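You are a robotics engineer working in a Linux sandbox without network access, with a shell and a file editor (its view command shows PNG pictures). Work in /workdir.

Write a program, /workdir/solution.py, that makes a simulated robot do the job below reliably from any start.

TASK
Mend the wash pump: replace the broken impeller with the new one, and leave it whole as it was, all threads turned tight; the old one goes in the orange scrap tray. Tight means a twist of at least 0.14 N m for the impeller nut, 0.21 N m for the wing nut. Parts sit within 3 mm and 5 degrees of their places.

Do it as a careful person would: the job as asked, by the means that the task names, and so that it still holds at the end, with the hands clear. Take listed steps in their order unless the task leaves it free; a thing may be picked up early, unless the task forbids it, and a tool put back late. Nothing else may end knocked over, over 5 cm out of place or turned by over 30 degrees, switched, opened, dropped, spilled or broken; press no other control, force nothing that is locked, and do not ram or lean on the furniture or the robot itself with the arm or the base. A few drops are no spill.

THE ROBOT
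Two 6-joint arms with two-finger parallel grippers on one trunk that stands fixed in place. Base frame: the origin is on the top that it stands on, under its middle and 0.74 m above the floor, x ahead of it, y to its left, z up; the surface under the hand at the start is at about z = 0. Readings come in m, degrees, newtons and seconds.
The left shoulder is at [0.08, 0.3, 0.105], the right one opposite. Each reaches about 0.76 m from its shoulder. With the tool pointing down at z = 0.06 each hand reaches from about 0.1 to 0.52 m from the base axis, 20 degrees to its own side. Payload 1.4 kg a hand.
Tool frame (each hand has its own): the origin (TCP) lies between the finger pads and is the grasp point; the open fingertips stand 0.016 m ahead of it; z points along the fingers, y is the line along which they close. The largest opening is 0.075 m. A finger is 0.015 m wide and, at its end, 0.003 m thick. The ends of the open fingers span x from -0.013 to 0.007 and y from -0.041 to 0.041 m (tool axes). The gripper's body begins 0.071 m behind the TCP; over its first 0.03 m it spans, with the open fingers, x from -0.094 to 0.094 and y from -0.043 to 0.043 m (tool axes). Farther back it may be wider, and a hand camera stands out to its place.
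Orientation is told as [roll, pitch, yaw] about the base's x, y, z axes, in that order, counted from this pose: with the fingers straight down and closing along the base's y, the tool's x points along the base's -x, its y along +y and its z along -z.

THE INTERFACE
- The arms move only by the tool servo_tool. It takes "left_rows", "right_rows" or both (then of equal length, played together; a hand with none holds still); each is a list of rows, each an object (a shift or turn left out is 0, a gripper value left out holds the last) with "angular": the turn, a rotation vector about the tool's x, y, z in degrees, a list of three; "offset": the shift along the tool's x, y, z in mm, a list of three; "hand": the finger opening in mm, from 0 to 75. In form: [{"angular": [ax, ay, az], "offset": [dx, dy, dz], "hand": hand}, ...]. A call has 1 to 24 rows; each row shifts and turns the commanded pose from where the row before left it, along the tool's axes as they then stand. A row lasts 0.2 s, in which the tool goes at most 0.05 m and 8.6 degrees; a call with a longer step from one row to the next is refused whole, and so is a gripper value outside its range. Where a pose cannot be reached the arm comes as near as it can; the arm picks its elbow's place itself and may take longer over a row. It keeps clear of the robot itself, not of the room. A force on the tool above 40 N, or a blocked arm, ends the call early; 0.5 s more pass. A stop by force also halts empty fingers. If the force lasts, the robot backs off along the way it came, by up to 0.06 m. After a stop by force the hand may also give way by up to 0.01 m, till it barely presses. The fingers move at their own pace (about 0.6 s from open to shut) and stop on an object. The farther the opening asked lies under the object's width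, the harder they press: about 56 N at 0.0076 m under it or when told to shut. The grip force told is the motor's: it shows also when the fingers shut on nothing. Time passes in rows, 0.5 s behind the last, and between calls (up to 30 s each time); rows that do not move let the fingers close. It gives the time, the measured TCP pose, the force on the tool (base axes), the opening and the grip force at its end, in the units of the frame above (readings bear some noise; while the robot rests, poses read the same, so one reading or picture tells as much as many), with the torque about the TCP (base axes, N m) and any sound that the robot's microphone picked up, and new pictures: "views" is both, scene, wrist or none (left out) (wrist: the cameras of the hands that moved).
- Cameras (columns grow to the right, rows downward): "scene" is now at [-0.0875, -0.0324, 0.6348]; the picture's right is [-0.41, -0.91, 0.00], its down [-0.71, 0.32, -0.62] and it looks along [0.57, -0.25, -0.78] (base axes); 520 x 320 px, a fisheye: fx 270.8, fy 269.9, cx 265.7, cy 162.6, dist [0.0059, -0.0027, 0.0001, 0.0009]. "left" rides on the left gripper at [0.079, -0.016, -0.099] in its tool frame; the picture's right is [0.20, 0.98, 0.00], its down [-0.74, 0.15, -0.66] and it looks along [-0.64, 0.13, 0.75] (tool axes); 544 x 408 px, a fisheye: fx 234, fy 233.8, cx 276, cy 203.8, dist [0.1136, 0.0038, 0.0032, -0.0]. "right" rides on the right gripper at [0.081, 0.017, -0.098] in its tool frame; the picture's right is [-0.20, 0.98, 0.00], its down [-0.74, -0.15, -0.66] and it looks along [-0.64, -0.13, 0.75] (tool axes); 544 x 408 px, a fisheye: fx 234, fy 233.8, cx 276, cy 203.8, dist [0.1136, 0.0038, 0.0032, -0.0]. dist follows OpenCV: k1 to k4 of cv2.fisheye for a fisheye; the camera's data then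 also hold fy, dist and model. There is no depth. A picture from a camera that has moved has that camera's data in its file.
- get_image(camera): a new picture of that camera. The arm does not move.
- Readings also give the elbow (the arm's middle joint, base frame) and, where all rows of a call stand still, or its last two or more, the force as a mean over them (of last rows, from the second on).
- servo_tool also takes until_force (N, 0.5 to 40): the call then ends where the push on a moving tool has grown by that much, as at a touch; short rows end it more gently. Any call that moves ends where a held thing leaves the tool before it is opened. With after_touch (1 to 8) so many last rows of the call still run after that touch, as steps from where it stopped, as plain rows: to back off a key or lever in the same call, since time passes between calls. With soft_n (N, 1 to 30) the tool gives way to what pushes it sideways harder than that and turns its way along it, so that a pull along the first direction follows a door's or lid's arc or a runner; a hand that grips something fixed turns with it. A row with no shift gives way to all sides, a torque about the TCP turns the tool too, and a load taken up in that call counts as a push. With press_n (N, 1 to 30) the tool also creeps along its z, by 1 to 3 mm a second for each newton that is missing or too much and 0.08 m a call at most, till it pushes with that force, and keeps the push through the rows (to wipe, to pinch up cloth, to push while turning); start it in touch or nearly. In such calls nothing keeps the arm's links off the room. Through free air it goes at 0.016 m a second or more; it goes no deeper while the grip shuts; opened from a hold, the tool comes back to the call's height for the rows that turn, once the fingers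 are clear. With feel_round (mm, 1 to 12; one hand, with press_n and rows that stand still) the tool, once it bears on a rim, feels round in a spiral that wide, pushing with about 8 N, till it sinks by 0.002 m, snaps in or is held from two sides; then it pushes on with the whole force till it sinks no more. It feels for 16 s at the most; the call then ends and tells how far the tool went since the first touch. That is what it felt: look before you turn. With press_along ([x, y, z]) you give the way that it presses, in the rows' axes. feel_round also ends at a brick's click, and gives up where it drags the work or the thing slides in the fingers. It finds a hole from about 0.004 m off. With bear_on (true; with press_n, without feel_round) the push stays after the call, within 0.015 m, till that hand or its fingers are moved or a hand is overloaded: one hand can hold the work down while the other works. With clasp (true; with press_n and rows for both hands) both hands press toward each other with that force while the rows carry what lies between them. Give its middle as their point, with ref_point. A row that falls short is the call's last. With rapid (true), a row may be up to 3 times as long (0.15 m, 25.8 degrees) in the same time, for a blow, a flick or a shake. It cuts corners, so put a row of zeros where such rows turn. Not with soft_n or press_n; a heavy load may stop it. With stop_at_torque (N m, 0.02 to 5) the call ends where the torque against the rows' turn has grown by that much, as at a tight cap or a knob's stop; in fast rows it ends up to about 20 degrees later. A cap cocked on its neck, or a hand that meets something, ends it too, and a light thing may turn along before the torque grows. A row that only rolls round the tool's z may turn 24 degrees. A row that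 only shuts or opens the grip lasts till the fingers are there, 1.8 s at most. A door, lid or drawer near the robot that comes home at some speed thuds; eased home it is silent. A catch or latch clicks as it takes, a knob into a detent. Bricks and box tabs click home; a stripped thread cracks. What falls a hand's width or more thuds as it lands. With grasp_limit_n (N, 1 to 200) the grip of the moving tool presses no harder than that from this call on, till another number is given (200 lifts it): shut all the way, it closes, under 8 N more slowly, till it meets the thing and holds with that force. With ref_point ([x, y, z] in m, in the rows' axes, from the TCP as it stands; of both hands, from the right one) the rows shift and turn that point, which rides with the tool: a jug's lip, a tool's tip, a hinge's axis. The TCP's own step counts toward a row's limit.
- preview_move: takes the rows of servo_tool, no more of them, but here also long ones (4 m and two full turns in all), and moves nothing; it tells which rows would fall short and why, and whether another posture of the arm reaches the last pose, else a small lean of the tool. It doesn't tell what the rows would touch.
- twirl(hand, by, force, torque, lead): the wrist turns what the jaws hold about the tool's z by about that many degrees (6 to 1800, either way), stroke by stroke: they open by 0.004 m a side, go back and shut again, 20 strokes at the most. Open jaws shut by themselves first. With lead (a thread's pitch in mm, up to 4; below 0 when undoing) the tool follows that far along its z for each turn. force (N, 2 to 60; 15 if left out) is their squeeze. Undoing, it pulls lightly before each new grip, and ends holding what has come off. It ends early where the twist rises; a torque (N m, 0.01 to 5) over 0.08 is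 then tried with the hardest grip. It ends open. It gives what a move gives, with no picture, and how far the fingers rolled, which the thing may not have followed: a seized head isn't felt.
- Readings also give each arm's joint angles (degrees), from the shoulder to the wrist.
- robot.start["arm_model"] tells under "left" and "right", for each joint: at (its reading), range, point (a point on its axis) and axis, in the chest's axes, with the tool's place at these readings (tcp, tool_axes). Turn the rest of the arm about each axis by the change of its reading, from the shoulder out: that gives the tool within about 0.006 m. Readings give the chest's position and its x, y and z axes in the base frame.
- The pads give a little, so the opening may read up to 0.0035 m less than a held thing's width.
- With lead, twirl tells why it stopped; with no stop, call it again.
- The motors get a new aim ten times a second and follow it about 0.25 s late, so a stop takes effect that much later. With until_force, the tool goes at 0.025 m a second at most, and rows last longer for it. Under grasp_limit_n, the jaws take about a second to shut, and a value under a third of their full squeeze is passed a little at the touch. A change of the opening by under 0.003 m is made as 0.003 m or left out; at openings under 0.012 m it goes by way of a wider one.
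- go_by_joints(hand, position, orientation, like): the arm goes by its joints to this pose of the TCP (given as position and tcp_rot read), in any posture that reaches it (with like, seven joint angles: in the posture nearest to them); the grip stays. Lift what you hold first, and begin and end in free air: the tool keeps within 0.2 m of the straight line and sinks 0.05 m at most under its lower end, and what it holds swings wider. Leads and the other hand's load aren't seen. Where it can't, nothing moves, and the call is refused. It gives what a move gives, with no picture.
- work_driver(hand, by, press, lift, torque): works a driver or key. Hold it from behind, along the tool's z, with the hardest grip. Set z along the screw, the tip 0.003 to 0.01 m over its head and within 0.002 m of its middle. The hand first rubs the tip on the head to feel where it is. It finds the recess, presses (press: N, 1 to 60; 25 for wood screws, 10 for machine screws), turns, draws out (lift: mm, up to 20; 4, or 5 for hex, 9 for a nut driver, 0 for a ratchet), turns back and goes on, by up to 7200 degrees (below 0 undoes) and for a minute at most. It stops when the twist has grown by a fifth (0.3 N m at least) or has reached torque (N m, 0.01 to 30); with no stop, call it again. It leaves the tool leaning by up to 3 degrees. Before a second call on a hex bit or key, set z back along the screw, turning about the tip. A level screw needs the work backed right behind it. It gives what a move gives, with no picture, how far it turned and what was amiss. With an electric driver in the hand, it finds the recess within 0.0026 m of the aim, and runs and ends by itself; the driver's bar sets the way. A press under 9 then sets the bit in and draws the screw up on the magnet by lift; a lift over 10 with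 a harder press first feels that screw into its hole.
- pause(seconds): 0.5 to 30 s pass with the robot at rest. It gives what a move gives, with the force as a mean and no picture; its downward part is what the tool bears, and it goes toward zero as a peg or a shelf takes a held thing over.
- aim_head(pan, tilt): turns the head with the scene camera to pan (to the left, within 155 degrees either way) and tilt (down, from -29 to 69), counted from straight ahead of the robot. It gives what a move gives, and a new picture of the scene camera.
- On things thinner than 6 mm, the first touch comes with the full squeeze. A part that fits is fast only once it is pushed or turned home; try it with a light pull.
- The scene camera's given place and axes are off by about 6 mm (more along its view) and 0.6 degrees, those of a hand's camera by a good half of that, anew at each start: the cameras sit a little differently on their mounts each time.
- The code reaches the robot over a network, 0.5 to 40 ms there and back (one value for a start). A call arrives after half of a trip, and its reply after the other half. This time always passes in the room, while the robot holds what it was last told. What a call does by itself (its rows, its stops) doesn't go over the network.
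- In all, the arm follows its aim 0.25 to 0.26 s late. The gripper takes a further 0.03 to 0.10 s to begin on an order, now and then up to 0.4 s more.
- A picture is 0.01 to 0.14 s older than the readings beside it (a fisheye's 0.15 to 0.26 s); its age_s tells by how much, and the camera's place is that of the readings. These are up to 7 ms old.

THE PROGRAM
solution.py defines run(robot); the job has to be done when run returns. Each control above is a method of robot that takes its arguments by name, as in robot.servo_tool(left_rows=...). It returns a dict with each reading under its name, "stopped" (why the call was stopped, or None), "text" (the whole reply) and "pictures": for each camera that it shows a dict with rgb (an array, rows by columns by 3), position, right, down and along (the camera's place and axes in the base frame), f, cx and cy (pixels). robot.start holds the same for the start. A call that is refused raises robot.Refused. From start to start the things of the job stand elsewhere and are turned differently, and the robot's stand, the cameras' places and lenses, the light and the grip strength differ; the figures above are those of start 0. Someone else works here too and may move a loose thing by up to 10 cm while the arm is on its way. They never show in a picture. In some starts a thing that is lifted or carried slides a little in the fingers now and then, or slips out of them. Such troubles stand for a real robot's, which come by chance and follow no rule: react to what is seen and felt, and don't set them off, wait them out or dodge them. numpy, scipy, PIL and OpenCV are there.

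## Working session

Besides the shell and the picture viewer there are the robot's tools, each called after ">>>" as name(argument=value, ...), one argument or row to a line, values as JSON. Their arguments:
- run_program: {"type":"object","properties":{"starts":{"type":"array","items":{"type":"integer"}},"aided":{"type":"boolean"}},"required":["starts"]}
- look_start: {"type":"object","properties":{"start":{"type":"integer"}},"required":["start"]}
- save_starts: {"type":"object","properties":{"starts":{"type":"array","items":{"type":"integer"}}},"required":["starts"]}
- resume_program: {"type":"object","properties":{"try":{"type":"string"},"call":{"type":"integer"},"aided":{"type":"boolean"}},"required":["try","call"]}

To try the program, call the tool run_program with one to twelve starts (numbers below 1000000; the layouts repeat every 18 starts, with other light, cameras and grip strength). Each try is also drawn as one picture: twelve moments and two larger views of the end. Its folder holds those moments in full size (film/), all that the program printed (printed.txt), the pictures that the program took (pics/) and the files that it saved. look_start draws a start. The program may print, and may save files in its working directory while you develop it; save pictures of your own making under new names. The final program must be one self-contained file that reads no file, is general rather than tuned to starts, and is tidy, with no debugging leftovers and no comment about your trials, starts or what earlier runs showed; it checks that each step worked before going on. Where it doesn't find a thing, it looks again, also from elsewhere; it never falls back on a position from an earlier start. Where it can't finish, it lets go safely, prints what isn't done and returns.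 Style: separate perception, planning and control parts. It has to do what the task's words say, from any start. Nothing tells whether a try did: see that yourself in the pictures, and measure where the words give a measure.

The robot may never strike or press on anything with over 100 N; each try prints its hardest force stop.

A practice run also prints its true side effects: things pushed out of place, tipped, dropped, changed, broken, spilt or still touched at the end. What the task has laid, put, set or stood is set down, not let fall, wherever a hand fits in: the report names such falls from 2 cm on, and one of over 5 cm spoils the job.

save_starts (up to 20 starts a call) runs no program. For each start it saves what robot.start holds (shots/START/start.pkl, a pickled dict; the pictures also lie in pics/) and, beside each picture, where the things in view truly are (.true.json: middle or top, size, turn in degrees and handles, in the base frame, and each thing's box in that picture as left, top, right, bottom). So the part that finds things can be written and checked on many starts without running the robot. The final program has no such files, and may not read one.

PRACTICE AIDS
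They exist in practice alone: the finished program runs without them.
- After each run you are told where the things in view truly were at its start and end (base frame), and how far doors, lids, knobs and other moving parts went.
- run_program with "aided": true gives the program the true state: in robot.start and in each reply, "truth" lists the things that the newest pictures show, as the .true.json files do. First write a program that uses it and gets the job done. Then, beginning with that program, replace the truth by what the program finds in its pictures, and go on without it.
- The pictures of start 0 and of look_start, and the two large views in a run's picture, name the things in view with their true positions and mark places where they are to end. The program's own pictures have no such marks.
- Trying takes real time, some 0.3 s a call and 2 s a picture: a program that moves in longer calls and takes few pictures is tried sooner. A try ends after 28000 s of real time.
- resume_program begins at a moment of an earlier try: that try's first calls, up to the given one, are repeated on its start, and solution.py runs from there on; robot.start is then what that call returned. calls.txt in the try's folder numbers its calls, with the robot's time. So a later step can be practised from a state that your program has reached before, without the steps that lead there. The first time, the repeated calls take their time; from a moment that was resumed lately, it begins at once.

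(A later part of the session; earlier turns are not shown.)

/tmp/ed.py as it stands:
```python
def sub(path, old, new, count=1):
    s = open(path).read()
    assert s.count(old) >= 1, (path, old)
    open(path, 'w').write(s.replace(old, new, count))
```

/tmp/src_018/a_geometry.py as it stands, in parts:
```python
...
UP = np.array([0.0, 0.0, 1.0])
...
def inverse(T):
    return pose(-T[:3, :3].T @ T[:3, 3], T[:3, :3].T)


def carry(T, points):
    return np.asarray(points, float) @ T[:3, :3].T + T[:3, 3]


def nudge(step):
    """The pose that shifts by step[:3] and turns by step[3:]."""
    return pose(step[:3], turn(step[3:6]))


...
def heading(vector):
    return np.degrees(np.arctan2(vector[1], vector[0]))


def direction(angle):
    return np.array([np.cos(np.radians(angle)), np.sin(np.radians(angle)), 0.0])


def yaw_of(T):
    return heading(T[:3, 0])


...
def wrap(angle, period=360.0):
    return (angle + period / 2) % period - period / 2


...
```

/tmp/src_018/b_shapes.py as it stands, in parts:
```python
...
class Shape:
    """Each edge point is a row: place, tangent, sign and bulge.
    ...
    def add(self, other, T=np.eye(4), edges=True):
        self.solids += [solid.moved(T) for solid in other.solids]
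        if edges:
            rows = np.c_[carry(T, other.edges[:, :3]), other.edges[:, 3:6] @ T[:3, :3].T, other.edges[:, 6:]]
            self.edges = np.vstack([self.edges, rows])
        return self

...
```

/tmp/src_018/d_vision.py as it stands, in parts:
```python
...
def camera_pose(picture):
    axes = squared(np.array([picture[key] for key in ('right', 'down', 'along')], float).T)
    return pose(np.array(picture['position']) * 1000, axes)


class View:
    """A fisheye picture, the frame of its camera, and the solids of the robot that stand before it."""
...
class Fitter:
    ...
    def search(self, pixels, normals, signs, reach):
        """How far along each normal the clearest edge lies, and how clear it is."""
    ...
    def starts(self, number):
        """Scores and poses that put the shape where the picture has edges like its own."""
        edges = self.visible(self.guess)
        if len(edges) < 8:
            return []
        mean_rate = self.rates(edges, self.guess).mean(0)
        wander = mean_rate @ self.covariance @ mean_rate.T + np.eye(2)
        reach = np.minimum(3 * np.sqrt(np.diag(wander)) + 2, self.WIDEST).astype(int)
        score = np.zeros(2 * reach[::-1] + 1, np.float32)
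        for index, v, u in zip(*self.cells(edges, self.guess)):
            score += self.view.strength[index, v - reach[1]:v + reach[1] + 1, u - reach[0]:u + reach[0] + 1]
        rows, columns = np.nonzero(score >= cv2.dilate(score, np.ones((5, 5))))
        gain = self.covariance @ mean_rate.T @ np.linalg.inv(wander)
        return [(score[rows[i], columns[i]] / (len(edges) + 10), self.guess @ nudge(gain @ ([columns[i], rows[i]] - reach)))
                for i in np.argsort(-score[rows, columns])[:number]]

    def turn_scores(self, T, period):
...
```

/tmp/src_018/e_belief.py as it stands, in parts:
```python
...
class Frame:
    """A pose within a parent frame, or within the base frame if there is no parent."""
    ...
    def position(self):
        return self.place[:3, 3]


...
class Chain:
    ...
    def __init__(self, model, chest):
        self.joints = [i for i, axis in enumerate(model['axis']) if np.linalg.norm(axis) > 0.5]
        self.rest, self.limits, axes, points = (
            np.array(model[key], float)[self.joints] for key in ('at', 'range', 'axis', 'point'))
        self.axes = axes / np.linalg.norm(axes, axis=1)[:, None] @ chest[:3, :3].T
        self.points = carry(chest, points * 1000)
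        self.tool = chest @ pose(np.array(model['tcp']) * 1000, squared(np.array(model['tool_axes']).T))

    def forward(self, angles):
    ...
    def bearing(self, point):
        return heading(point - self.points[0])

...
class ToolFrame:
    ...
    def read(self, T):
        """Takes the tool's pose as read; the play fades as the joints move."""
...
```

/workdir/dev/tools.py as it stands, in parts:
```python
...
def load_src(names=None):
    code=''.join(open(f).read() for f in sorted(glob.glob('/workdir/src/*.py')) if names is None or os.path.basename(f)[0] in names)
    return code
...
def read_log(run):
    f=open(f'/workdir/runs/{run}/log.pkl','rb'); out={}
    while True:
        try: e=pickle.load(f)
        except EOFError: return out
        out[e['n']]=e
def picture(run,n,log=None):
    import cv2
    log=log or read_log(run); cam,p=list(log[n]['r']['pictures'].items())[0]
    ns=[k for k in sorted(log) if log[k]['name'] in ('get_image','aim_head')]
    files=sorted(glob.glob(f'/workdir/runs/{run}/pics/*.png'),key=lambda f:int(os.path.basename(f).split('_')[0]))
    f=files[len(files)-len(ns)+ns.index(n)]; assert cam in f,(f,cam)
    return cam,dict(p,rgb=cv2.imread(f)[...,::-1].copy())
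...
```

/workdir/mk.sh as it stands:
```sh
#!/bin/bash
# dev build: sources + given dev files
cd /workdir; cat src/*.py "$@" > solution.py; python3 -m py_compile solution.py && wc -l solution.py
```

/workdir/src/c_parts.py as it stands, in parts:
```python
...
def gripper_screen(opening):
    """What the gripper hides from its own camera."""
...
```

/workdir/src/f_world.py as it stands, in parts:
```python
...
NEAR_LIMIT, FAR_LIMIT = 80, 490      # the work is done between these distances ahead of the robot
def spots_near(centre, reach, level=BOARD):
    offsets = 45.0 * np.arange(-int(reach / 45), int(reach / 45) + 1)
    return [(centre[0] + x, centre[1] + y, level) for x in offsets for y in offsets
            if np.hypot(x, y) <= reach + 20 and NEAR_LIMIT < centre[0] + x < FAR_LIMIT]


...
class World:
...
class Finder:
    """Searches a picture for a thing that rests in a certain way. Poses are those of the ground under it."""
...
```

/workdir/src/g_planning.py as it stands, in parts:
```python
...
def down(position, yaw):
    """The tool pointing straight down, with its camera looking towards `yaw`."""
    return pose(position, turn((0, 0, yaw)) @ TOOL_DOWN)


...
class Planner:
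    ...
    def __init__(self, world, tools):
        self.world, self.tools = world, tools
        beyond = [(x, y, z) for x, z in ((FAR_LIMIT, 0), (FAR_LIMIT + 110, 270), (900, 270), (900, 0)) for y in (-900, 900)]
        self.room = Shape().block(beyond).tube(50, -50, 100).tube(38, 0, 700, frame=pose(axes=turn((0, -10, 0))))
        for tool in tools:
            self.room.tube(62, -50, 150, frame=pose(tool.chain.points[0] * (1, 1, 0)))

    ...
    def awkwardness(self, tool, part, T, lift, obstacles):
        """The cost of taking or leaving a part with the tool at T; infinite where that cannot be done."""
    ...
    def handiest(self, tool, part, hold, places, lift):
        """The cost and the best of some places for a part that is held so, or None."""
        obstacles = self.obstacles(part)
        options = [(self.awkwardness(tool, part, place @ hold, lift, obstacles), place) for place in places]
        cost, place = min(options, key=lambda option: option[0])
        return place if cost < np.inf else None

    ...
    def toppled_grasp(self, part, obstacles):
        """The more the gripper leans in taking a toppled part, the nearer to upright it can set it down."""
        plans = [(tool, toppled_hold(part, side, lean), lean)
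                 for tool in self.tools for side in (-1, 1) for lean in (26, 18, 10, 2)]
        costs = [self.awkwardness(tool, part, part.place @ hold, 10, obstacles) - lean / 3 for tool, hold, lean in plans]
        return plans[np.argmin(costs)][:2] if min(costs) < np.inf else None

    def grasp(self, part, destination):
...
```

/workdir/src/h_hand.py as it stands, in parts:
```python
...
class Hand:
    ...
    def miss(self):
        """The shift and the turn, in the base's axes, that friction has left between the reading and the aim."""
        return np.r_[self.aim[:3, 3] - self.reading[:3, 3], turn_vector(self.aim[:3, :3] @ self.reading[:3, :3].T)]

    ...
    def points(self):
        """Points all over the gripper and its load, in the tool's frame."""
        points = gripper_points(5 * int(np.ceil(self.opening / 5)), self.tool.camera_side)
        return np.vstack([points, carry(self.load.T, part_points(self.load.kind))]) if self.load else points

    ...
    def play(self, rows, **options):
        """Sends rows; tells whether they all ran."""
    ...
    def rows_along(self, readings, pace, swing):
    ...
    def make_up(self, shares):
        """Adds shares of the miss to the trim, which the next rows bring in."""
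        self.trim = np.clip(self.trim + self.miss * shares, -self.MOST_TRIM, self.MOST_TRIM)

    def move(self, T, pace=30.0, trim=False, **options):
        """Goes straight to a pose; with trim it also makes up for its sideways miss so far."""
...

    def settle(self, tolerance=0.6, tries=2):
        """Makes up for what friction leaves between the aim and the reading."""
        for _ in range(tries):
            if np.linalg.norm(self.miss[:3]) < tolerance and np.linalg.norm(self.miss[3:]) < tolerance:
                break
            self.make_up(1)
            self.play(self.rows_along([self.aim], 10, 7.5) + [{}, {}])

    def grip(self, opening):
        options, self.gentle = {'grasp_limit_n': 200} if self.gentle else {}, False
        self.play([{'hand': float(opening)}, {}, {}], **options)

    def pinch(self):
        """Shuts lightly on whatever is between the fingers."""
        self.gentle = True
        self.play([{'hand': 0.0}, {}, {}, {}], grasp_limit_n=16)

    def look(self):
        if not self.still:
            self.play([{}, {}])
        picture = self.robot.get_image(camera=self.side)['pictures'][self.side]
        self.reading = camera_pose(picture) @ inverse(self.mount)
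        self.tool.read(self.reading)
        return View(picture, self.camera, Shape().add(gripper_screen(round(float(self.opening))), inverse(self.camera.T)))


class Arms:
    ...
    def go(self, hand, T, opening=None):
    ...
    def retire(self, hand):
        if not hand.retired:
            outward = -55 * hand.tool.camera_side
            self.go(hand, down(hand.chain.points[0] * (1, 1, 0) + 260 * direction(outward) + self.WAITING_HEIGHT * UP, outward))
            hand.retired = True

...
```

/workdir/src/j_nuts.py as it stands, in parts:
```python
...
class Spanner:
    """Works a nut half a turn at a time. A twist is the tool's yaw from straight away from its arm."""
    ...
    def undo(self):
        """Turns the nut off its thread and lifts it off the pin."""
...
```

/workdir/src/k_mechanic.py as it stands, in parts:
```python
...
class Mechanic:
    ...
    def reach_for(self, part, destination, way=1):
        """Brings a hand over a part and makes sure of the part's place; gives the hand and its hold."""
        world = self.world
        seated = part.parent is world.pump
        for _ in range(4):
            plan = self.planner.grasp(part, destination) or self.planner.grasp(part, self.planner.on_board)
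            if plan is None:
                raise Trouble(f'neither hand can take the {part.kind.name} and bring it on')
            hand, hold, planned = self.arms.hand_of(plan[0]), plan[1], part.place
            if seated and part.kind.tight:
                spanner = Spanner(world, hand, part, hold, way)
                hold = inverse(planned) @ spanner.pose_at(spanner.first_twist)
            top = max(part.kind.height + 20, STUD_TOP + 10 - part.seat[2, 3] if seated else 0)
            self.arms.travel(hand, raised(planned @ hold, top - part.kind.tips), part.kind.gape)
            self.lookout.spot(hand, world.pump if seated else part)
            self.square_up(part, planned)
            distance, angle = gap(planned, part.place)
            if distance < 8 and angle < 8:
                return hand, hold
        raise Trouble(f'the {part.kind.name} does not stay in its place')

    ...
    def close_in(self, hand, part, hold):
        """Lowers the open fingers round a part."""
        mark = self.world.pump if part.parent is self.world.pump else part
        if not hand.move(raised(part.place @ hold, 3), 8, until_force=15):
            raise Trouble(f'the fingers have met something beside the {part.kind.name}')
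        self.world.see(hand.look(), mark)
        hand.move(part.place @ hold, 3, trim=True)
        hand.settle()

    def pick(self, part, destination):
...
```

```bash
cd /workdir && cat > /tmp/e1.py <<'EOF'
import sys; sys.path.insert(0,'/tmp')
from ed import sub
sub('src/d_vision.py', """        return [(score[rows[i], columns[i]] / (len(edges) + 10), self.guess @ nudge(gain @ ([columns[i], rows[i]] - reach)))
                for i in np.argsort(-score[rows, columns])[:number]]
""", """        scores, shifts = score[rows, columns] / (len(edges) + 10), np.c_[columns, rows] - reach
        return [(scores[i], self.guess @ nudge(gain @ shifts[i])) for i in np.argsort(-scores)[:number]]
""")
sub('src/g_planning.py', """        beyond = [(x, y, z) for x, z in ((FAR_LIMIT, 0), (FAR_LIMIT + 110, 270), (900, 270), (900, 0)) for y in (-900, 900)]
""", """        profile = (FAR_LIMIT, 0), (FAR_LIMIT + 110, 270), (900, 270), (900, 0)
        beyond = [(x, y, z) for x, z in profile for y in (-900, 900)]
""")
sub('src/g_planning.py', """        costs = [self.awkwardness(tool, part, part.place @ hold, 10, obstacles) - lean / 3 for tool, hold, lean in plans]
""", """        costs = [self.awkwardness(tool, part, part.place @ hold, 10, obstacles) - lean / 3
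                 for tool, hold, lean in plans]
""")
sub('src/g_planning.py', '''"""The cost and the best of some places for a part that is held so, or None."""''', '''"""The best of some places for a part that is held so, or None."""''')
sub('src/h_hand.py', """        return View(picture, self.camera, Shape().add(gripper_screen(round(float(self.opening))), inverse(self.camera.T)))
""", """        screen = Shape().add(gripper_screen(round(float(self.opening))), inverse(self.camera.T))
        return View(picture, self.camera, screen)
""")
sub('src/h_hand.py', """            self.go(hand, down(hand.chain.points[0] * (1, 1, 0) + 260 * direction(outward) + self.WAITING_HEIGHT * UP, outward))
""", """            self.go(hand, down(hand.chain.foot + 260 * direction(outward) + self.WAITING_HEIGHT * UP, outward))
""")
sub('src/e_belief.py', """        self.points = carry(chest, points * 1000)
""", """        self.points = carry(chest, points * 1000)
        self.foot = self.points[0] * (1, 1, 0)
""")
sub('src/e_belief.py', "return heading(point - self.points[0])", "return heading(point - self.foot)")
import re
for f in ('g_planning','i_lookout'):
    s=open(f'src/{f}.py').read()
    s=s.replace('chain.points[0] * (1, 1, 0)','chain.foot').replace('chain.points[0]','chain.foot')
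    open(f'src/{f}.py','w').write(s)
sub('src/h_hand.py', '''    def settle(self, tolerance=0.6, tries=2):
        """Makes up for what friction leaves between the aim and the reading."""
        for _ in range(tries):
            if np.linalg.norm(self.miss[:3]) < tolerance and np.linalg.norm(self.miss[3:]) < tolerance:
                break
            self.make_up(1)
            self.play(self.rows_along([self.aim], 10, 7.5) + [{}, {}])
''', '''    def settle(self, **options):
        """Makes up for what friction leaves between the aim and the reading."""
        for _ in range(2):
            if np.linalg.norm(self.miss[:3]) < 0.6 and np.linalg.norm(self.miss[3:]) < 0.6:
                break
            self.make_up(1)
            self.play(self.rows_along([self.aim], 10, 7.5) + [{}, {}], **options)
''')
sub('src/k_mechanic.py', """        hand.move(part.place @ hold, 3, trim=True)
        hand.settle()
""", """        guard = {'until_force': 8} if part.toppled else {}
        hand.move(part.place @ hold, 3, trim=True, **guard)
        hand.settle(**guard)
""")
sub('src/k_mechanic.py', """        seated = part.parent is world.pump
        if seated and kind.tight:
            part.landmark = False
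            Spanner(world, hand, part, hold, 1).undo()
            lift = 0
        else:
            hand.pinch() if part.toppled else hand.grip(kind.width - 4.5)
            lift = kind.entry + 4 if seated else 10
""", """        seated = part.parent is world.pump
        lift = kind.entry + 4 if seated else 10
        if seated and kind.tight:
            part.landmark, lift = False, 0
            Spanner(world, hand, part, hold, 1).undo()
        elif part.toppled:
            hand.pinch()
        else:
            hand.grip(kind.width - 4.5)
""")
EOF
python3 /tmp/e1.py && grep -n "settle(\|points\[0\]" src/*.py dev/*.py; awk 'length > 120 {print FILENAME": "FNR": "length}' src/*.py
cat > dev/test_find.py <<'EOF'
"""the survey's search on the head pictures of earlier runs"""
import os; os.environ['OMP_NUM_THREADS']='1'
import sys,time; sys.path.insert(0,'/workdir/dev')
from tools import *
exec(load_src('abcdef'))
np.set_printoptions(precision=2,suppress=True,linewidth=200)
everywhere=spots_near((285,0),620); SUP=[]; old=Finder.fit
def fit(f,T):
    r=old(f,T); SUP.append(r.support); return r
Finder.fit=fit
for run in sys.argv[1:]:
    log=read_log(run); W=World(); out=run
    ns=[n for n in sorted(log) if log[n]['name']=='aim_head'][:1]
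    for n in ns:
        _,p=picture(run,n,log); truth=log[n]['r'].get('truth') or []
        neck=Frame(W.belief,None,camera_pose(p)); cam=Frame(W.belief,neck,np.eye(4),(5,5,9,.6,.6,.6)); v=View(p,cam,Shape())
        for th,name in ((W.pump,'wash pump motor'),(W.tray,'orange scrap tray'),(W.new,'new impeller')):
            del SUP[:]; t0=time.time(); ok=W.search(v,th,everywhere); tr=[t for t in truth if t['name']==name]
            out+=f' | {name[-6:]} {int(ok)} {np.sort(SUP)[::-1][:3]} {time.time()-t0:.1f}s'
            if ok and tr: out+=f" e{(th.position[:2]-np.array(tr[0]['centre'][:2])*1000).round()} y{wrap(yaw_of(th.place)-tr[0]['yaw']-90,th.kind.period or 1):.0f}"
    print(out,flush=True)
EOF
(python3 dev/test_find.py $(ls runs | grep -E '^(014|017)_') > /tmp/f1.txt 2>&1 &  python3 dev/test_find.py $(ls runs | grep -E '^(018|012)_') > /tmp/f2.txt 2>&1; wait); cat /tmp/f1.txt /tmp/f2.txt
```

```text
src/e_belief.py:121:        self.foot = self.points[0] * (1, 1, 0)
src/h_hand.py:152:    def settle(self, **options):
src/k_mechanic.py:44:        hand.settle(**guard)
014_start20 |  motor 1 [0.62 0.62 0.39] 4.9s | p tray 1 [0.76 0.76 0.72] 3.1s e[-0. -7.] y-0 | peller 1 [0.79 0.79 0.3 ] 1.1s e[ 1. -8.] y0
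014_start21 |  motor 1 [0.63 0.4  0.34] 4.8s | p tray 1 [0.73 0.71 0.63] 2.3s e[10. -2.] y-1 | peller 1 [0.78 0.39 0.39] 1.1s e[11. -3.] y-0
014_start22 |  motor 1 [0.63 0.45 0.34] 4.8s | p tray 1 [0.68 0.68 0.63] 3.2s e[-3.  1.] y1 | peller 1 [0.81 0.3  0.28] 1.2s e[-3. -0.] y-0
014_start25 |  motor 1 [0.62 0.34 0.32] 4.7s | p tray 1 [0.79 0.76 0.62] 2.8s e[-2. -0.] y1 | peller 1 [0.76 0.76 0.76] 1.1s e[-1. -2.] y0
014_start31 |  motor 1 [0.62 0.62 0.34] 4.8s | p tray 1 [0.76 0.74 0.71] 3.0s e[10.  5.] y-0 | peller 1 [0.79 0.79 0.43] 1.1s e[11.  4.] y0
014_start32 |  motor 1 [0.65 0.65 0.38] 5.0s | p tray 1 [0.71 0.71 0.7 ] 2.9s e[-8. -7.] y-0 | peller 1 [0.75 0.49 0.37] 1.2s e[-5. -7.] y0
014_start34 |  motor 1 [0.62 0.33 0.32] 5.0s | p tray 1 [0.61 0.58 0.53] 3.4s e[6. 7.] y1 | peller 1 [0.77 0.76 0.76] 1.2s e[5. 6.] y-0
014_start36 |  motor 1 [0.6  0.6  0.34] 5.0s e[-7.  6.] y1 | p tray 1 [0.62 0.61 0.55] 3.3s e[-4.  6.] y1 | peller 1 [0.83 0.48 0.35] 1.1s e[-5.  3.] y-0
017_start37 |  motor 1 [0.65 0.34 0.31] 4.8s | p tray 1 [0.64 0.55 0.54] 3.5s e[ 7. 11.] y-1 | peller 1 [0.8  0.8  0.38] 1.1s e[8. 9.] y0
017_start40 |  motor 1 [0.61 0.61 0.38] 5.0s | p tray 1 [0.66 0.66 0.66] 3.4s e[-4. -7.] y-1 | peller 1 [0.8  0.34 0.3 ] 1.1s e[-1. -8.] y-0
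017_start41 |  motor 1 [0.63 0.63 0.33] 4.8s | p tray 1 [0.7  0.69 0.53] 3.0s e[10.  1.] y1 | peller 1 [0.81 0.81 0.39] 1.1s e[ 9. -0.] y0
017_start42 |  motor 1 [0.63 0.62 0.38] 4.8s | p tray 1 [0.66 0.66 0.63] 2.5s e[-2.  6.] y0 | peller 1 [0.74 0.34 0.32] 1.1s e[-0.  5.] y0
017_start49 |  motor 1 [0.59 0.59 0.31] 4.9s | p tray 1 [0.62 0.59 0.58] 3.4s e[5. 1.] y-1 | peller 1 [0.79 0.79 0.79] 1.2s e[ 7. -1.] y-0
017_start50 |  motor 1 [0.62 0.34 0.34] 5.0s | p tray 1 [0.68 0.61 0.6 ] 2.4s e[ 2. -3.] y-1 | peller 1 [0.71 0.71 0.31] 1.2s e[ 6. -3.] y0
012_start18 |  motor 1 [0.62 0.62 0.32] 5.0s e[-2.  4.] y1 | p tray 1 [0.62 0.62 0.53] 3.4s e[1. 3.] y1 | peller 1 [0.83 0.37 0.3 ] 1.1s e[-1.  2.] y0
012_start19 |  motor 1 [0.64 0.64 0.41] 4.8s | p tray 1 [0.62 0.62 0.61] 3.4s e[-1.  5.] y1 | peller 1 [0.84 0.3  0.3 ] 1.1s e[-1.  2.] y0
012_start23 |  motor 1 [0.64 0.34 0.32] 4.9s | p tray 1 [0.71 0.67 0.56] 3.2s e[-0. -9.] y0 | peller 1 [0.77 0.32 0.26] 1.2s e[  2. -10.] y0
012_start24 |  motor 1 [0.63 0.35 0.32] 4.7s | p tray 1 [0.65 0.63 0.63] 2.6s e[-1. -4.] y0 | peller 1 [0.77 0.54 0.32] 1.1s e[-1. -6.] y0
012_start30 |  motor 1 [0.64 0.37 0.33] 4.8s e[ 5. -0.] y1 | p tray 1 [0.57 0.56 0.55] 3.1s e[9. 2.] y4 | peller 1 [0.82 0.82 0.32] 1.2s e[ 9. -5.] y0
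012_start33 |  motor 1 [0.6  0.34 0.33] 5.0s | p tray 1 [0.58 0.58 0.57] 3.5s e[-2.  4.] y1 | peller 1 [0.83 0.42 0.3 ] 1.2s e[-4.  2.] y-0
018_start26 |  motor 1 [0.64 0.33 0.32] 5.0s | p tray 1 [0.77 0.77 0.67] 2.8s e[-1. -1.] y-0 | peller 1 [0.84 0.83 0.4 ] 1.2s e[ 0. -3.] y0
018_start27 |  motor 1 [0.64 0.37 0.35] 5.0s | p tray 1 [0.78 0.63 0.47] 3.1s e[ 2. -0.] y-0 | peller 1 [0.8  0.8  0.79] 1.2s e[ 3. -2.] y0
018_start28 |  motor 1 [0.61 0.58 0.38] 4.9s | p tray 1 [0.61 0.55 0.52] 3.3s e[-11.  -2.] y0 | peller 1 [0.85 0.85 0.85] 1.1s e[-8. -5.] y0
018_start29 |  motor 1 [0.62 0.62 0.41] 4.9s | p tray 1 [0.72 0.71 0.66] 3.3s e[ 4. 11.] y1 | peller 1 [0.79 0.35 0.31] 1.1s e[6. 9.] y-0
018_start35 |  motor 1 [0.6  0.33 0.32] 4.8s | p tray 1 [0.63 0.62 0.58] 3.4s e[3. 2.] y0 | peller 1 [0.78 0.78 0.29] 1.1s e[4. 0.] y0
018_start48 |  motor 1 [0.61 0.61 0.32] 4.8s e[-4.  6.] y1 | p tray 1 [0.58 0.57 0.49] 2.9s e[-2.  5.] y0 | peller 1 [0.8  0.8  0.34] 1.1s e[-4.  3.] y-0
018_start51 |  motor 1 [0.63 0.63 0.63] 4.8s | p tray 1 [0.56 0.55 0.54] 2.4s e[12. -2.] y0 | peller 1 [0.76 0.42 0.39] 1.1s e[12. -5.] y0
018_start68 |  motor 1 [0.63 0.63 0.39] 4.9s | p tray 1 [0.78 0.77 0.77] 3.3s e[-2. -6.] y-1 | peller 1 [0.8  0.8  0.29] 1.2s e[ 1. -6.] y0
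```

```bash
cd /workdir && cat dev/fakeall.sh && ./mk.sh dev/spy.py && dev/fakeall.sh 2>&1 | tail -40; ./mk.sh dev/spy.py; grep -n "^RESUME\|^STOP_AFTER\|^TIME_CAP" solution.py
```

```text
#!/bin/bash
cd /workdir
f(){ for n in "$@"; do echo "== $n $(HALT=1 python3 dev/fake.py $n 2>&1 | cut -c1-110 | uniq | tail -4 | tr '\n' '|')"; done; }
(f 0 1 3 4 5 6 12 14 15 > /tmp/fa.txt & f 2 7 8 9 10 11 13 16 17 > /tmp/fb.txt; wait); cat /tmp/fa.txt /tmp/fb.txt
2424 solution.py
== 0 The pump is mended.|t 1251 calls 745 cpu 20|
== 1 The pump is mended.|t 1275 calls 752 cpu 22|
== 3 The pump is mended.|t 1301 calls 767 cpu 22|
== 4 The pump is mended.|t 1293 calls 760 cpu 22|
== 5 The pump is mended.|t 1255 calls 750 cpu 20|
== 6 The pump is mended.|t 1278 calls 752 cpu 22|
== 12 The pump is mended.|t 1249 calls 744 cpu 19|
== 14 The pump is mended.|t 1290 calls 760 cpu 22|
== 15 The pump is mended.|t 1251 calls 746 cpu 21|
== 2 The pump is mended.|t 1297 calls 762 cpu 23|
== 7 The pump is mended.|t 1293 calls 762 cpu 22|
== 8 The pump is mended.|t 1278 calls 755 cpu 21|
== 9 The pump is mended.|t 1294 calls 761 cpu 21|
== 10 The pump is mended.|t 1288 calls 760 cpu 21|
== 11 The pump is mended.|t 1281 calls 753 cpu 22|
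== 13 The pump is mended.|t 1293 calls 758 cpu 21|
== 16 The pump is mended.|t 1256 calls 748 cpu 20|
== 17 The pump is mended.|t 1281 calls 756 cpu 22|
2424 solution.py
2214:RESUME = None      # (try, call)
2215:STOP_AFTER = 99    # step
2216:TIME_CAP = 1700
```

>>> run_program(
  starts=[100,101,102,103,104,105,106,107,108,109,110,111],
  aided=false,
)

```text
start 100: the program ran to its end; ended at 1402 s after 735 calls; force stops 0; side effects: none; picture: runs/026_start100/film.png
truly, at the start (base frame, m): new impeller middle [0.16, -0.152, 0.015], turned 124.0 degrees; guide ring middle [0.26, 0.0, 0.091], turned -90.0 degrees; pump housing middle [0.253, 0.0, 0.104], turned -90.0 degrees; wing nut middle [0.32, 0.0, 0.12], turned -90.0 degrees; wing nut middle [0.226, 0.049, 0.12], turned -90.0 degrees; wing nut middle [0.226, -0.049, 0.12], turned -90.0 degrees; scrap top [0.25, -0.31, 0.012], turned -90.0 degrees; orange scrap tray middle [0.25, -0.31, 0.019], turned -90.0 degrees; teal t-shirt middle [0.311, -0.567, 0.032], its own corners (two of the hem, then the upper outer ends) [[0.315, -0.646, 0.001], [0.307, -0.574, 0.001], [0.409, -0.518, 0.001], [0.234, -0.622, 0.001]], the middle of its top edge [0.333, -0.483, 0.005], 21% lying open; wash pump motor middle [0.26, 0.0, 0.065], turned -90.0 degrees; green parts board middle [0.27, 0.0, 0.004], turned -90.0 degrees; pump leaflet middle [0.599, -0.013, 0.133], turned -91.0 degrees
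truly, at the end (base frame, m): guide ring middle [0.26, 0.0, 0.091], turned -91.0 degrees; pump housing middle [0.253, 0.001, 0.104], turned -90.0 degrees; impeller nut middle [0.26, 0.0, 0.099], turned 61.0 degrees; wing nut middle [0.32, 0.0, 0.12], turned 123.0 degrees; wing nut middle [0.226, 0.05, 0.12], turned 16.0 degrees; wing nut middle [0.225, -0.049, 0.12], turned 130.0 degrees; broken impeller middle [0.248, -0.31, 0.019], turned -105.0 degrees; scrap top [0.25, -0.31, 0.012], turned -90.0 degrees; teal t-shirt middle [0.311, -0.567, 0.032], its own corners (two of the hem, then the upper outer ends) [[0.315, -0.646, 0.001], [0.307, -0.574, 0.001], [0.409, -0.518, 0.001], [0.234, -0.622, 0.001]], the middle of its top edge [0.333, -0.483, 0.005], 21% lying open; orange scrap tray middle [0.25, -0.31, 0.019], turned -90.0 degrees
The pump is mended.
t 1402 calls 735 cpu 74

start 101: the program ran to its end; ended at 1353 s after 724 calls; force stops 0; side effects: none; picture: runs/026_start101/film.png
truly, at the start (base frame, m): new impeller middle [0.175, -0.125, 0.015], turned 91.0 degrees; guide ring middle [0.26, 0.0, 0.091], turned -90.0 degrees; pump housing middle [0.253, 0.0, 0.104], turned -90.0 degrees; wing nut middle [0.32, 0.0, 0.12], turned -90.0 degrees; wing nut middle [0.226, 0.049, 0.12], turned -90.0 degrees; wing nut middle [0.226, -0.049, 0.12], turned -90.0 degrees; scrap top [0.261, -0.26, 0.012], turned -34.0 degrees; orange scrap tray middle [0.261, -0.26, 0.019], turned -34.0 degrees; pump leaflet middle [0.597, -0.073, 0.133], turned -89.0 degrees; teal t-shirt middle [0.311, -0.567, 0.032], its own corners (two of the hem, then the upper outer ends) [[0.315, -0.646, 0.001], [0.307, -0.574, 0.001], [0.409, -0.518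, 0.001], [0.234, -0.622, 0.001]], the middle of its top edge [0.333, -0.483, 0.005], 21% lying open; wash pump motor middle [0.26, 0.0, 0.065], turned -90.0 degrees; green parts board middle [0.27, 0.0, 0.004], turned -90.0 degrees
truly, at the end (base frame, m): new impeller middle [0.26, 0.0, 0.085], turned 75.0 degrees; guide ring middle [0.261, 0.0, 0.091], turned -90.0 degrees; pump housing middle [0.254, 0.0, 0.104], turned -90.0 degrees; impeller nut middle [0.26, 0.0, 0.099], turned 61.0 degrees; wing nut middle [0.32, 0.0, 0.12], turned 5.0 degrees; wing nut middle [0.226, 0.05, 0.12], turned 14.0 degrees; wing nut middle [0.226, -0.049, 0.12], turned 124.0 degrees; broken impeller middle [0.26, -0.262, 0.019], turned -61.0 degrees; scrap top [0.262, -0.262, 0.012], turned -34.0 degrees; teal t-shirt middle [0.311, -0.567, 0.032], its own corners (two of the hem, then the upper outer ends) [[0.315, -0.646, 0.001], [0.307, -0.574, 0.001], [0.409, -0.518, 0.001], [0.234, -0.622, 0.001]], the middle of its top edge [0.333, -0.483, 0.005], 21% lying open; orange scrap tray middle [0.262, -0.262, 0.019], turned -34.0 degrees
The pump is mended.
t 1352 calls 724 cpu 74

start 102: the program ran to its end; ended at 1334 s after 729 calls; force stops 0; side effects: none; picture: runs/026_start102/film.png
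truly, at the start (base frame, m): new impeller middle [0.18, -0.237, 0.015], turned -119.0 degrees; pump housing middle [0.253, -0.1, 0.104], turned -90.0 degrees; wing nut middle [0.32, -0.1, 0.12], turned -90.0 degrees; wing nut middle [0.226, -0.051, 0.12], turned -90.0 degrees; wing nut middle [0.226, -0.149, 0.12], turned -90.0 degrees; scrap top [0.217, -0.398, 0.012], turned -97.0 degrees; orange scrap tray middle [0.217, -0.398, 0.019], turned -97.0 degrees; wash pump motor middle [0.26, -0.1, 0.065], turned -90.0 degrees; green parts board middle [0.27, -0.1, 0.004], turned -90.0 degrees; pump leaflet middle [0.595, -0.1, 0.133], turned -90.0 degrees; teal t-shirt middle [0.311, -0.667, 0.032], its own corners (two of the hem, then the upper outer ends) [[0.315, -0.746, 0.001], [0.307, -0.674, 0.001], [0.409, -0.618, 0.001], [0.234, -0.722, 0.001]], the middle of its top edge [0.333, -0.583, 0.005], 21% lying open
truly, at the end (base frame, m): new impeller middle [0.26, -0.1, 0.085], turned -72.0 degrees; guide ring middle [0.26, -0.099, 0.091], turned -90.0 degrees; pump housing middle [0.253, -0.101, 0.104], turned -90.0 degrees; impeller nut middle [0.26, -0.1, 0.099], turned 54.0 degrees; wing nut middle [0.32, -0.1, 0.12], turned 113.0 degrees; wing nut middle [0.225, -0.051, 0.12], turned 130.0 degrees; wing nut middle [0.225, -0.149, 0.12], turned 115.0 degrees; broken impeller middle [0.215, -0.396, 0.019], turned 179.0 degrees; scrap top [0.215, -0.398, 0.012], turned -97.0 degrees; orange scrap tray middle [0.215, -0.398, 0.019], turned -97.0 degrees; teal t-shirt middle [0.311, -0.667, 0.032], its own corners (two of the hem, then the upper outer ends) [[0.315, -0.746, 0.001], [0.307, -0.674, 0.001], [0.409, -0.618, 0.001], [0.234, -0.722, 0.001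]], the middle of its top edge [0.333, -0.583, 0.005], 21% lying open; wash pump motor middle [0.26, -0.1, 0.065], turned -90.0 degrees
The pump is mended.
t 1334 calls 729 cpu 72

start 103: the program ran to its end; ended at 1370 s after 741 calls; force stops 0; side effects: none; picture: runs/026_start103/film.png
truly, at the start (base frame, m): new impeller middle [0.228, -0.179, 0.015], turned -29.0 degrees; pump housing middle [0.253, -0.05, 0.104], turned -90.0 degrees; wing nut middle [0.32, -0.05, 0.12], turned -90.0 degrees; wing nut middle [0.226, -0.001, 0.12], turned -90.0 degrees; wing nut middle [0.226, -0.099, 0.12], turned -90.0 degrees; scrap top [0.25, -0.36, 0.012], turned -90.0 degrees; orange scrap tray middle [0.25, -0.36, 0.019], turned -90.0 degrees; pump leaflet middle [0.598, -0.138, 0.133], turned -91.0 degrees; wash pump motor middle [0.26, -0.05, 0.065], turned -90.0 degrees; green parts board middle [0.27, -0.05, 0.004], turned -90.0 degrees; teal t-shirt middle [0.311, -0.617, 0.032], its own corners (two of the hem, then the upper outer ends) [[0.315, -0.696, 0.001], [0.307, -0.624, 0.001], [0.409, -0.568, 0.001], [0.234, -0.672, 0.001]], the middle of its top edge [0.333, -0.533, 0.005], 21% lying open
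truly, at the end (base frame, m): guide ring middle [0.259, -0.05, 0.091], turned -90.0 degrees; pump housing middle [0.253, -0.05, 0.104], turned -90.0 degrees; impeller nut middle [0.26, -0.05, 0.099], turned 58.0 degrees; wing nut middle [0.32, -0.05, 0.12], turned 119.0 degrees; wing nut middle [0.225, -0.001, 0.12], turned 133.0 degrees; wing nut middle [0.225, -0.099, 0.12], turned 122.0 degrees; broken impeller middle [0.249, -0.358, 0.019], turned -113.0 degrees; scrap top [0.25, -0.36, 0.012], turned -90.0 degrees; teal t-shirt middle [0.311, -0.617, 0.032], its own corners (two of the hem, then the upper outer ends) [[0.315, -0.696, 0.001], [0.307, -0.624, 0.001], [0.409, -0.568, 0.001], [0.234, -0.672, 0.001]], the middle of its top edge [0.333, -0.533, 0.005], 21% lying open; orange scrap tray middle [0.25, -0.36, 0.019], turned -90.0 degrees
The pump is mended.
t 1370 calls 741 cpu 75

start 104: the program ran to its end; ended at 1338 s after 726 calls; force stops 0; side effects: none; picture: runs/026_start104/film.png
truly, at the start (base frame, m): new impeller middle [0.113, -0.094, 0.012], turned 128.0 degrees; guide ring middle [0.26, 0.0, 0.091], turned -90.0 degrees; pump housing middle [0.253, 0.0, 0.104], turned -90.0 degrees; wing nut middle [0.32, 0.0, 0.12], turned -90.0 degrees; wing nut middle [0.226, 0.049, 0.12], turned -90.0 degrees; wing nut middle [0.226, -0.049, 0.12], turned -90.0 degrees; scrap top [0.25, -0.31, 0.012], turned -90.0 degrees; orange scrap tray middle [0.25, -0.31, 0.019], turned -90.0 degrees; teal t-shirt middle [0.311, -0.567, 0.032], its own corners (two of the hem, then the upper outer ends) [[0.315, -0.646, 0.001], [0.307, -0.574, 0.001], [0.409, -0.518, 0.001], [0.234, -0.622, 0.001]], the middle of its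 top edge [0.333, -0.483, 0.005], 21% lying open; pump leaflet middle [0.596, 0.021, 0.133], turned -91.0 degrees; wash pump motor middle [0.26, 0.0, 0.065], turned -90.0 degrees; green parts board middle [0.27, 0.0, 0.004], turned -90.0 degrees
truly, at the end (base frame, m): new impeller middle [0.26, 0.0, 0.085], turned 114.0 degrees; guide ring middle [0.26, 0.001, 0.091], turned -90.0 degrees; pump housing middle [0.254, 0.001, 0.104], turned -90.0 degrees; impeller nut middle [0.26, 0.0, 0.099], turned 86.0 degrees; wing nut middle [0.32, 0.0, 0.12], turned 26.0 degrees; wing nut middle [0.226, 0.05, 0.12], turned 16.0 degrees; wing nut middle [0.225, -0.049, 0.12], turned 125.0 degrees; broken impeller middle [0.25, -0.311, 0.019], turned -104.0 degrees; scrap top [0.25, -0.31, 0.012], turned -90.0 degrees; teal t-shirt middle [0.311, -0.567, 0.032], its own corners (two of the hem, then the upper outer ends) [[0.315, -0.646, 0.001], [0.307, -0.574, 0.001], [0.409, -0.518, 0.001], [0.234, -0.622, 0.001]], the middle of its top edge [0.333, -0.483, 0.005], 21% lying open; orange scrap tray middle [0.25, -0.31, 0.019], turned -90.0 degrees
The pump is mended.
t 1338 calls 726 cpu 73

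start 105: the program ran to its end; ended at 1360 s after 741 calls; force stops 0; side effects: none; picture: runs/026_start105/film.png
truly, at the start (base frame, m): new impeller middle [0.138, -0.025, 0.015], turned 31.0 degrees; pump housing middle [0.253, 0.05, 0.104], turned -90.0 degrees; wing nut middle [0.32, 0.05, 0.12], turned -90.0 degrees; wing nut middle [0.226, 0.099, 0.12], turned -90.0 degrees; wing nut middle [0.226, 0.001, 0.12], turned -90.0 degrees; scrap top [0.206, -0.212, 0.012], turned -86.0 degrees; orange scrap tray middle [0.206, -0.212, 0.019], turned -86.0 degrees; teal t-shirt middle [0.311, -0.517, 0.032], its own corners (two of the hem, then the upper outer ends) [[0.315, -0.596, 0.001], [0.307, -0.524, 0.001], [0.409, -0.468, 0.001], [0.234, -0.572, 0.001]], the middle of its top edge [0.333, -0.433, 0.005], 21% lying open; wash pump motor middle [0.26, 0.05, 0.065], turned -90.0 degrees; green parts board middle [0.27, 0.05, 0.004], turned -90.0 degrees; pump leaflet middle [0.595, 0.043, 0.133], turned -87.0 degrees
truly, at the end (base frame, m): new impeller middle [0.26, 0.051, 0.085], turned 84.0 degrees; guide ring middle [0.261, 0.051, 0.091], turned -90.0 degrees; pump housing middle [0.254, 0.05, 0.104], turned -91.0 degrees; impeller nut middle [0.26, 0.05, 0.099], turned 72.0 degrees; wing nut middle [0.32, 0.05, 0.12], turned 32.0 degrees; wing nut middle [0.226, 0.1, 0.12], turned 21.0 degrees; wing nut middle [0.226, 0.002, 0.12], turned 129.0 degrees; broken impeller middle [0.208, -0.212, 0.019], turned -89.0 degrees; scrap top [0.206, -0.212, 0.012], turned -86.0 degrees; teal t-shirt middle [0.311, -0.517, 0.032], its own corners (two of the hem, then the upper outer ends) [[0.315, -0.596, 0.001], [0.307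, -0.524, 0.001], [0.409, -0.468, 0.001], [0.234, -0.572, 0.001]], the middle of its top edge [0.333, -0.433, 0.005], 21% lying open; orange scrap tray middle [0.206, -0.212, 0.019], turned -86.0 degrees
Trying to fit the new impeller: the fingers have met something beside the new impeller.
The pump is mended.
t 1360 calls 741 cpu 74

start 106: the program ran to its end; ended at 1332 s after 716 calls; force stops 0; side effects: none; picture: runs/026_start106/film.png
truly, at the start (base frame, m): new impeller middle [0.277, -0.107, 0.015], turned -112.0 degrees; guide ring middle [0.26, 0.05, 0.091], turned -90.0 degrees; pump housing middle [0.253, 0.05, 0.104], turned -90.0 degrees; wing nut middle [0.32, 0.05, 0.12], turned -90.0 degrees; wing nut middle [0.226, 0.099, 0.12], turned -90.0 degrees; wing nut middle [0.226, 0.001, 0.12], turned -90.0 degrees; scrap top [0.25, -0.26, 0.012], turned -90.0 degrees; orange scrap tray middle [0.25, -0.26, 0.019], turned -90.0 degrees; teal t-shirt middle [0.311, -0.517, 0.032], its own corners (two of the hem, then the upper outer ends) [[0.315, -0.596, 0.001], [0.307, -0.524, 0.001], [0.409, -0.468, 0.001], [0.234, -0.572, 0.001]], the middle of its top edge [0.333, -0.433, 0.005], 21% lying open; wash pump motor middle [0.26, 0.05, 0.065], turned -90.0 degrees; green parts board middle [0.27, 0.05, 0.004], turned -90.0 degrees; pump leaflet middle [0.597, 0.058, 0.133], turned -92.0 degrees
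truly, at the end (base frame, m): new impeller middle [0.26, 0.05, 0.085], turned 14.0 degrees; guide ring middle [0.259, 0.05, 0.091], turned -90.0 degrees; pump housing middle [0.254, 0.05, 0.104], turned -90.0 degrees; impeller nut middle [0.26, 0.05, 0.099], turned 71.0 degrees; wing nut middle [0.32, 0.05, 0.12], turned 29.0 degrees; wing nut middle [0.226, 0.1, 0.12], turned 19.0 degrees; wing nut middle [0.225, 0.001, 0.12], turned 10.0 degrees; broken impeller middle [0.248, -0.261, 0.019], turned 132.0 degrees; scrap top [0.25, -0.26, 0.012], turned -90.0 degrees; teal t-shirt middle [0.311, -0.517, 0.032], its own corners (two of the hem, then the upper outer ends) [[0.315, -0.596, 0.001], [0.307, -0.524, 0.001], [0.409, -0.468, 0.001], [0.234, -0.572, 0.001]], the middle of its top edge [0.333, -0.433, 0.005], 21% lying open; orange scrap tray middle [0.25, -0.26, 0.019], turned -90.0 degrees
The pump is mended.
t 1332 calls 716 cpu 70

start 107: the program ran to its end; ended at 1381 s after 750 calls; force stops 0; side effects: none; picture: runs/026_start107/film.png
truly, at the start (base frame, m): new impeller middle [0.245, -0.137, 0.015], turned 38.0 degrees; guide ring middle [0.26, 0.0, 0.091], turned -90.0 degrees; pump housing middle [0.253, 0.0, 0.104], turned -90.0 degrees; wing nut middle [0.32, 0.0, 0.12], turned -90.0 degrees; wing nut middle [0.226, 0.049, 0.12], turned -90.0 degrees; wing nut middle [0.226, -0.049, 0.12], turned -90.0 degrees; scrap top [0.25, -0.31, 0.012], turned -90.0 degrees; orange scrap tray middle [0.25, -0.31, 0.019], turned -90.0 degrees; teal t-shirt middle [0.311, -0.567, 0.032], its own corners (two of the hem, then the upper outer ends) [[0.315, -0.646, 0.001], [0.307, -0.574, 0.001], [0.409, -0.518,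 0.001], [0.234, -0.622, 0.001]], the middle of its top edge [0.333, -0.483, 0.005], 21% lying open; pump leaflet middle [0.595, 0.024, 0.133], turned -92.0 degrees; wash pump motor middle [0.26, 0.0, 0.065], turned -90.0 degrees; green parts board middle [0.27, 0.0, 0.004], turned -90.0 degrees
truly, at the end (base frame, m): new impeller middle [0.26, 0.0, 0.085], turned -171.0 degrees; guide ring middle [0.26, 0.001, 0.091], turned -90.0 degrees; pump housing middle [0.254, 0.0, 0.104], turned -90.0 degrees; impeller nut middle [0.26, 0.0, 0.099], turned 91.0 degrees; wing nut middle [0.32, 0.0, 0.12], turned 25.0 degrees; wing nut middle [0.226, 0.05, 0.12], turned 14.0 degrees; wing nut middle [0.226, -0.048, 0.12], turned 129.0 degrees; broken impeller middle [0.249, -0.31, 0.019], turned -129.0 degrees; scrap top [0.25, -0.312, 0.012], turned -90.0 degrees; teal t-shirt middle [0.311, -0.567, 0.032], its own corners (two of the hem, then the upper outer ends) [[0.315, -0.646, 0.001], [0.307, -0.574, 0.001], [0.409, -0.518, 0.001], [0.234, -0.622, 0.001]], the middle of its top edge [0.333, -0.483, 0.005], 21% lying open; orange scrap tray middle [0.25, -0.312, 0.019], turned -90.0 degrees
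The pump is mended.
t 1381 calls 750 cpu 80

start 108: the program ran to its end; ended at 1372 s after 731 calls; force stops 0; side effects: none; picture: runs/026_start108/film.png
truly, at the start (base frame, m): new impeller middle [0.222, -0.261, 0.015], turned 57.0 degrees; guide ring middle [0.26, -0.1, 0.091], turned -90.0 degrees; pump housing middle [0.253, -0.1, 0.104], turned -90.0 degrees; wing nut middle [0.32, -0.1, 0.12], turned -90.0 degrees; wing nut middle [0.226, -0.051, 0.12], turned -90.0 degrees; wing nut middle [0.226, -0.149, 0.12], turned -90.0 degrees; scrap top [0.229, -0.386, 0.012], turned 171.0 degrees; orange scrap tray middle [0.229, -0.386, 0.019], turned 171.0 degrees; wash pump motor middle [0.26, -0.1, 0.065], turned -90.0 degrees; pump leaflet middle [0.602, -0.124, 0.133], turned -90.0 degrees; green parts board middle [0.27, -0.1, 0.004], turned -90.0 degrees; teal t-shirt middle [0.311, -0.667, 0.032], its own corners (two of the hem, then the upper outer ends) [[0.315, -0.746, 0.001], [0.307, -0.674, 0.001], [0.409, -0.618, 0.001], [0.234, -0.722, 0.001]], the middle of its top edge [0.333, -0.583, 0.005], 21% lying open
truly, at the end (base frame, m): guide ring middle [0.26, -0.099, 0.091], turned -89.0 degrees; pump housing middle [0.253, -0.1, 0.104], turned -90.0 degrees; impeller nut middle [0.259, -0.1, 0.099], turned 56.0 degrees; wing nut middle [0.319, -0.099, 0.12], turned 115.0 degrees; wing nut middle [0.224, -0.051, 0.12], turned 126.0 degrees; wing nut middle [0.225, -0.149, 0.12], turned 114.0 degrees; broken impeller middle [0.229, -0.385, 0.019], turned -116.0 degrees; scrap top [0.229, -0.386, 0.012], turned 171.0 degrees; orange scrap tray middle [0.229, -0.386, 0.019], turned 171.0 degrees; teal t-shirt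 middle [0.311, -0.667, 0.032], its own corners (two of the hem, then the upper outer ends) [[0.315, -0.746, 0.001], [0.307, -0.674, 0.001], [0.409, -0.618, 0.001], [0.234, -0.722, 0.001]], the middle of its top edge [0.333, -0.583, 0.005], 21% lying open; wash pump motor middle [0.259, -0.1, 0.065], turned -89.0 degrees
The pump is mended.
t 1372 calls 731 cpu 77

start 109: the program ran to its end; ended at 1376 s after 738 calls; force stops 0; side effects: none; picture: runs/026_start109/film.png
truly, at the start (base frame, m): new impeller middle [0.136, -0.203, 0.015], turned -54.0 degrees; guide ring middle [0.26, 0.0, 0.091], turned -90.0 degrees; pump housing middle [0.253, 0.0, 0.104], turned -90.0 degrees; wing nut middle [0.32, 0.0, 0.12], turned -90.0 degrees; wing nut middle [0.226, 0.049, 0.12], turned -90.0 degrees; wing nut middle [0.226, -0.049, 0.12], turned -90.0 degrees; scrap top [0.25, -0.31, 0.012], turned -90.0 degrees; orange scrap tray middle [0.25, -0.31, 0.019], turned -90.0 degrees; teal t-shirt middle [0.311, -0.567, 0.032], its own corners (two of the hem, then the upper outer ends) [[0.315, -0.646, 0.001], [0.307, -0.574, 0.001], [0.409, -0.518, 0.001], [0.234, -0.622, 0.001]], the middle of its top edge [0.333, -0.483, 0.005], 21% lying open; wash pump motor middle [0.26, 0.0, 0.065], turned -90.0 degrees; green parts board middle [0.27, 0.0, 0.004], turned -90.0 degrees; pump leaflet middle [0.595, 0.0, 0.133], turned -90.0 degrees
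truly, at the end (base frame, m): guide ring middle [0.26, 0.001, 0.091], turned -90.0 degrees; pump housing middle [0.253, 0.0, 0.104], turned -90.0 degrees; impeller nut middle [0.26, 0.0, 0.099], turned 58.0 degrees; wing nut middle [0.32, 0.0, 0.12], turned 123.0 degrees; wing nut middle [0.226, 0.049, 0.12], turned 16.0 degrees; wing nut middle [0.225, -0.049, 0.12], turned 130.0 degrees; broken impeller middle [0.248, -0.308, 0.019], turned -105.0 degrees; scrap top [0.25, -0.31, 0.012], turned -90.0 degrees; teal t-shirt middle [0.311, -0.567, 0.032], its own corners (two of the hem, then the upper outer ends) [[0.315, -0.646, 0.001], [0.307, -0.574, 0.001], [0.409, -0.518, 0.001], [0.234, -0.622, 0.001]], the middle of its top edge [0.333, -0.483, 0.005], 21% lying open; orange scrap tray middle [0.25, -0.31, 0.019], turned -90.0 degrees
The pump is mended.
t 1376 calls 738 cpu 75

start 110: the program ran to its end; ended at 1417 s after 747 calls; force stops 0; side effects: none; picture: runs/026_start110/film.png
truly, at the start (base frame, m): new impeller middle [0.289, -0.155, 0.015], turned 44.0 degrees; pump housing middle [0.253, 0.0, 0.104], turned -90.0 degrees; wing nut middle [0.32, 0.0, 0.12], turned -90.0 degrees; wing nut middle [0.226, 0.049, 0.12], turned -90.0 degrees; wing nut middle [0.226, -0.049, 0.12], turned -90.0 degrees; scrap top [0.25, -0.31, 0.012], turned -90.0 degrees; orange scrap tray middle [0.25, -0.31, 0.019], turned -90.0 degrees; teal t-shirt middle [0.311, -0.567, 0.032], its own corners (two of the hem, then the upper outer ends) [[0.315, -0.646, 0.001], [0.307, -0.574, 0.001], [0.409, -0.518, 0.001], [0.234, -0.622, 0.001]], the middle of its top edge [0.333, -0.483, 0.005], 21% lying open; wash pump motor middle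 [0.26, 0.0, 0.065], turned -90.0 degrees; green parts board middle [0.27, 0.0, 0.004], turned -90.0 degrees; pump leaflet middle [0.6, -0.013, 0.133], turned -89.0 degrees
truly, at the end (base frame, m): guide ring middle [0.26, 0.0, 0.091], turned -91.0 degrees; pump housing middle [0.254, 0.0, 0.104], turned -90.0 degrees; impeller nut middle [0.26, 0.0, 0.099], turned 67.0 degrees; wing nut middle [0.32, -0.001, 0.12], turned 123.0 degrees; wing nut middle [0.226, 0.049, 0.12], turned 13.0 degrees; wing nut middle [0.225, -0.049, 0.12], turned 126.0 degrees; broken impeller middle [0.25, -0.31, 0.019], turned -104.0 degrees; scrap top [0.25, -0.31, 0.012], turned -90.0 degrees; teal t-shirt middle [0.311, -0.567, 0.032], its own corners (two of the hem, then the upper outer ends) [[0.315, -0.646, 0.001], [0.307, -0.574, 0.001], [0.409, -0.518, 0.001], [0.234, -0.622, 0.001]], the middle of its top edge [0.333, -0.483, 0.005], 21% lying open; orange scrap tray middle [0.25, -0.31, 0.019], turned -90.0 degrees
The pump is mended.
t 1417 calls 747 cpu 76

start 111: the program ran to its end; ended at 1384 s after 743 calls; force stops 0; side effects: none; picture: runs/026_start111/film.png
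truly, at the start (base frame, m): new impeller middle [0.14, -0.174, 0.015], turned 14.0 degrees; guide ring middle [0.26, 0.0, 0.091], turned -90.0 degrees; pump housing middle [0.253, 0.0, 0.104], turned -90.0 degrees; wing nut middle [0.32, 0.0, 0.12], turned -90.0 degrees; wing nut middle [0.226, 0.049, 0.12], turned -90.0 degrees; wing nut middle [0.226, -0.049, 0.12], turned -90.0 degrees; scrap top [0.269, -0.258, 0.012], turned 36.0 degrees; orange scrap tray middle [0.269, -0.258, 0.019], turned 36.0 degrees; teal t-shirt middle [0.311, -0.567, 0.032], its own corners (two of the hem, then the upper outer ends) [[0.315, -0.646, 0.001], [0.307, -0.574, 0.001], [0.409, -0.518, 0.001], [0.234, -0.622, 0.001]], the middle of its top edge [0.333, -0.483, 0.005], 21% lying open; wash pump motor middle [0.26, 0.0, 0.065], turned -90.0 degrees; green parts board middle [0.27, 0.0, 0.004], turned -90.0 degrees; pump leaflet middle [0.603, 0.003, 0.133], turned -90.0 degrees
truly, at the end (base frame, m): guide ring middle [0.259, 0.0, 0.091], turned -90.0 degrees; pump housing middle [0.253, 0.001, 0.104], turned -90.0 degrees; wing nut middle [0.32, 0.0, 0.12], turned 129.0 degrees; wing nut middle [0.226, 0.049, 0.12], turned -85.0 degrees; wing nut middle [0.225, -0.049, 0.12], turned 129.0 degrees; broken impeller middle [0.268, -0.257, 0.019], turned -60.0 degrees; scrap top [0.269, -0.258, 0.012], turned 36.0 degrees; teal t-shirt middle [0.311, -0.567, 0.032], its own corners (two of the hem, then the upper outer ends) [[0.315, -0.646, 0.001], [0.307, -0.574, 0.001], [0.409, -0.518, 0.001], [0.234, -0.622, 0.001]], the middle of its top edge [0.333, -0.483, 0.005], 21% lying open; orange scrap tray middle [0.269, -0.258, 0.019], turned 36.0 degrees
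Trying to fit the new impeller: the new impeller is not where it was.
The pump is mended.
t 1384 calls 743 cpu 79
```

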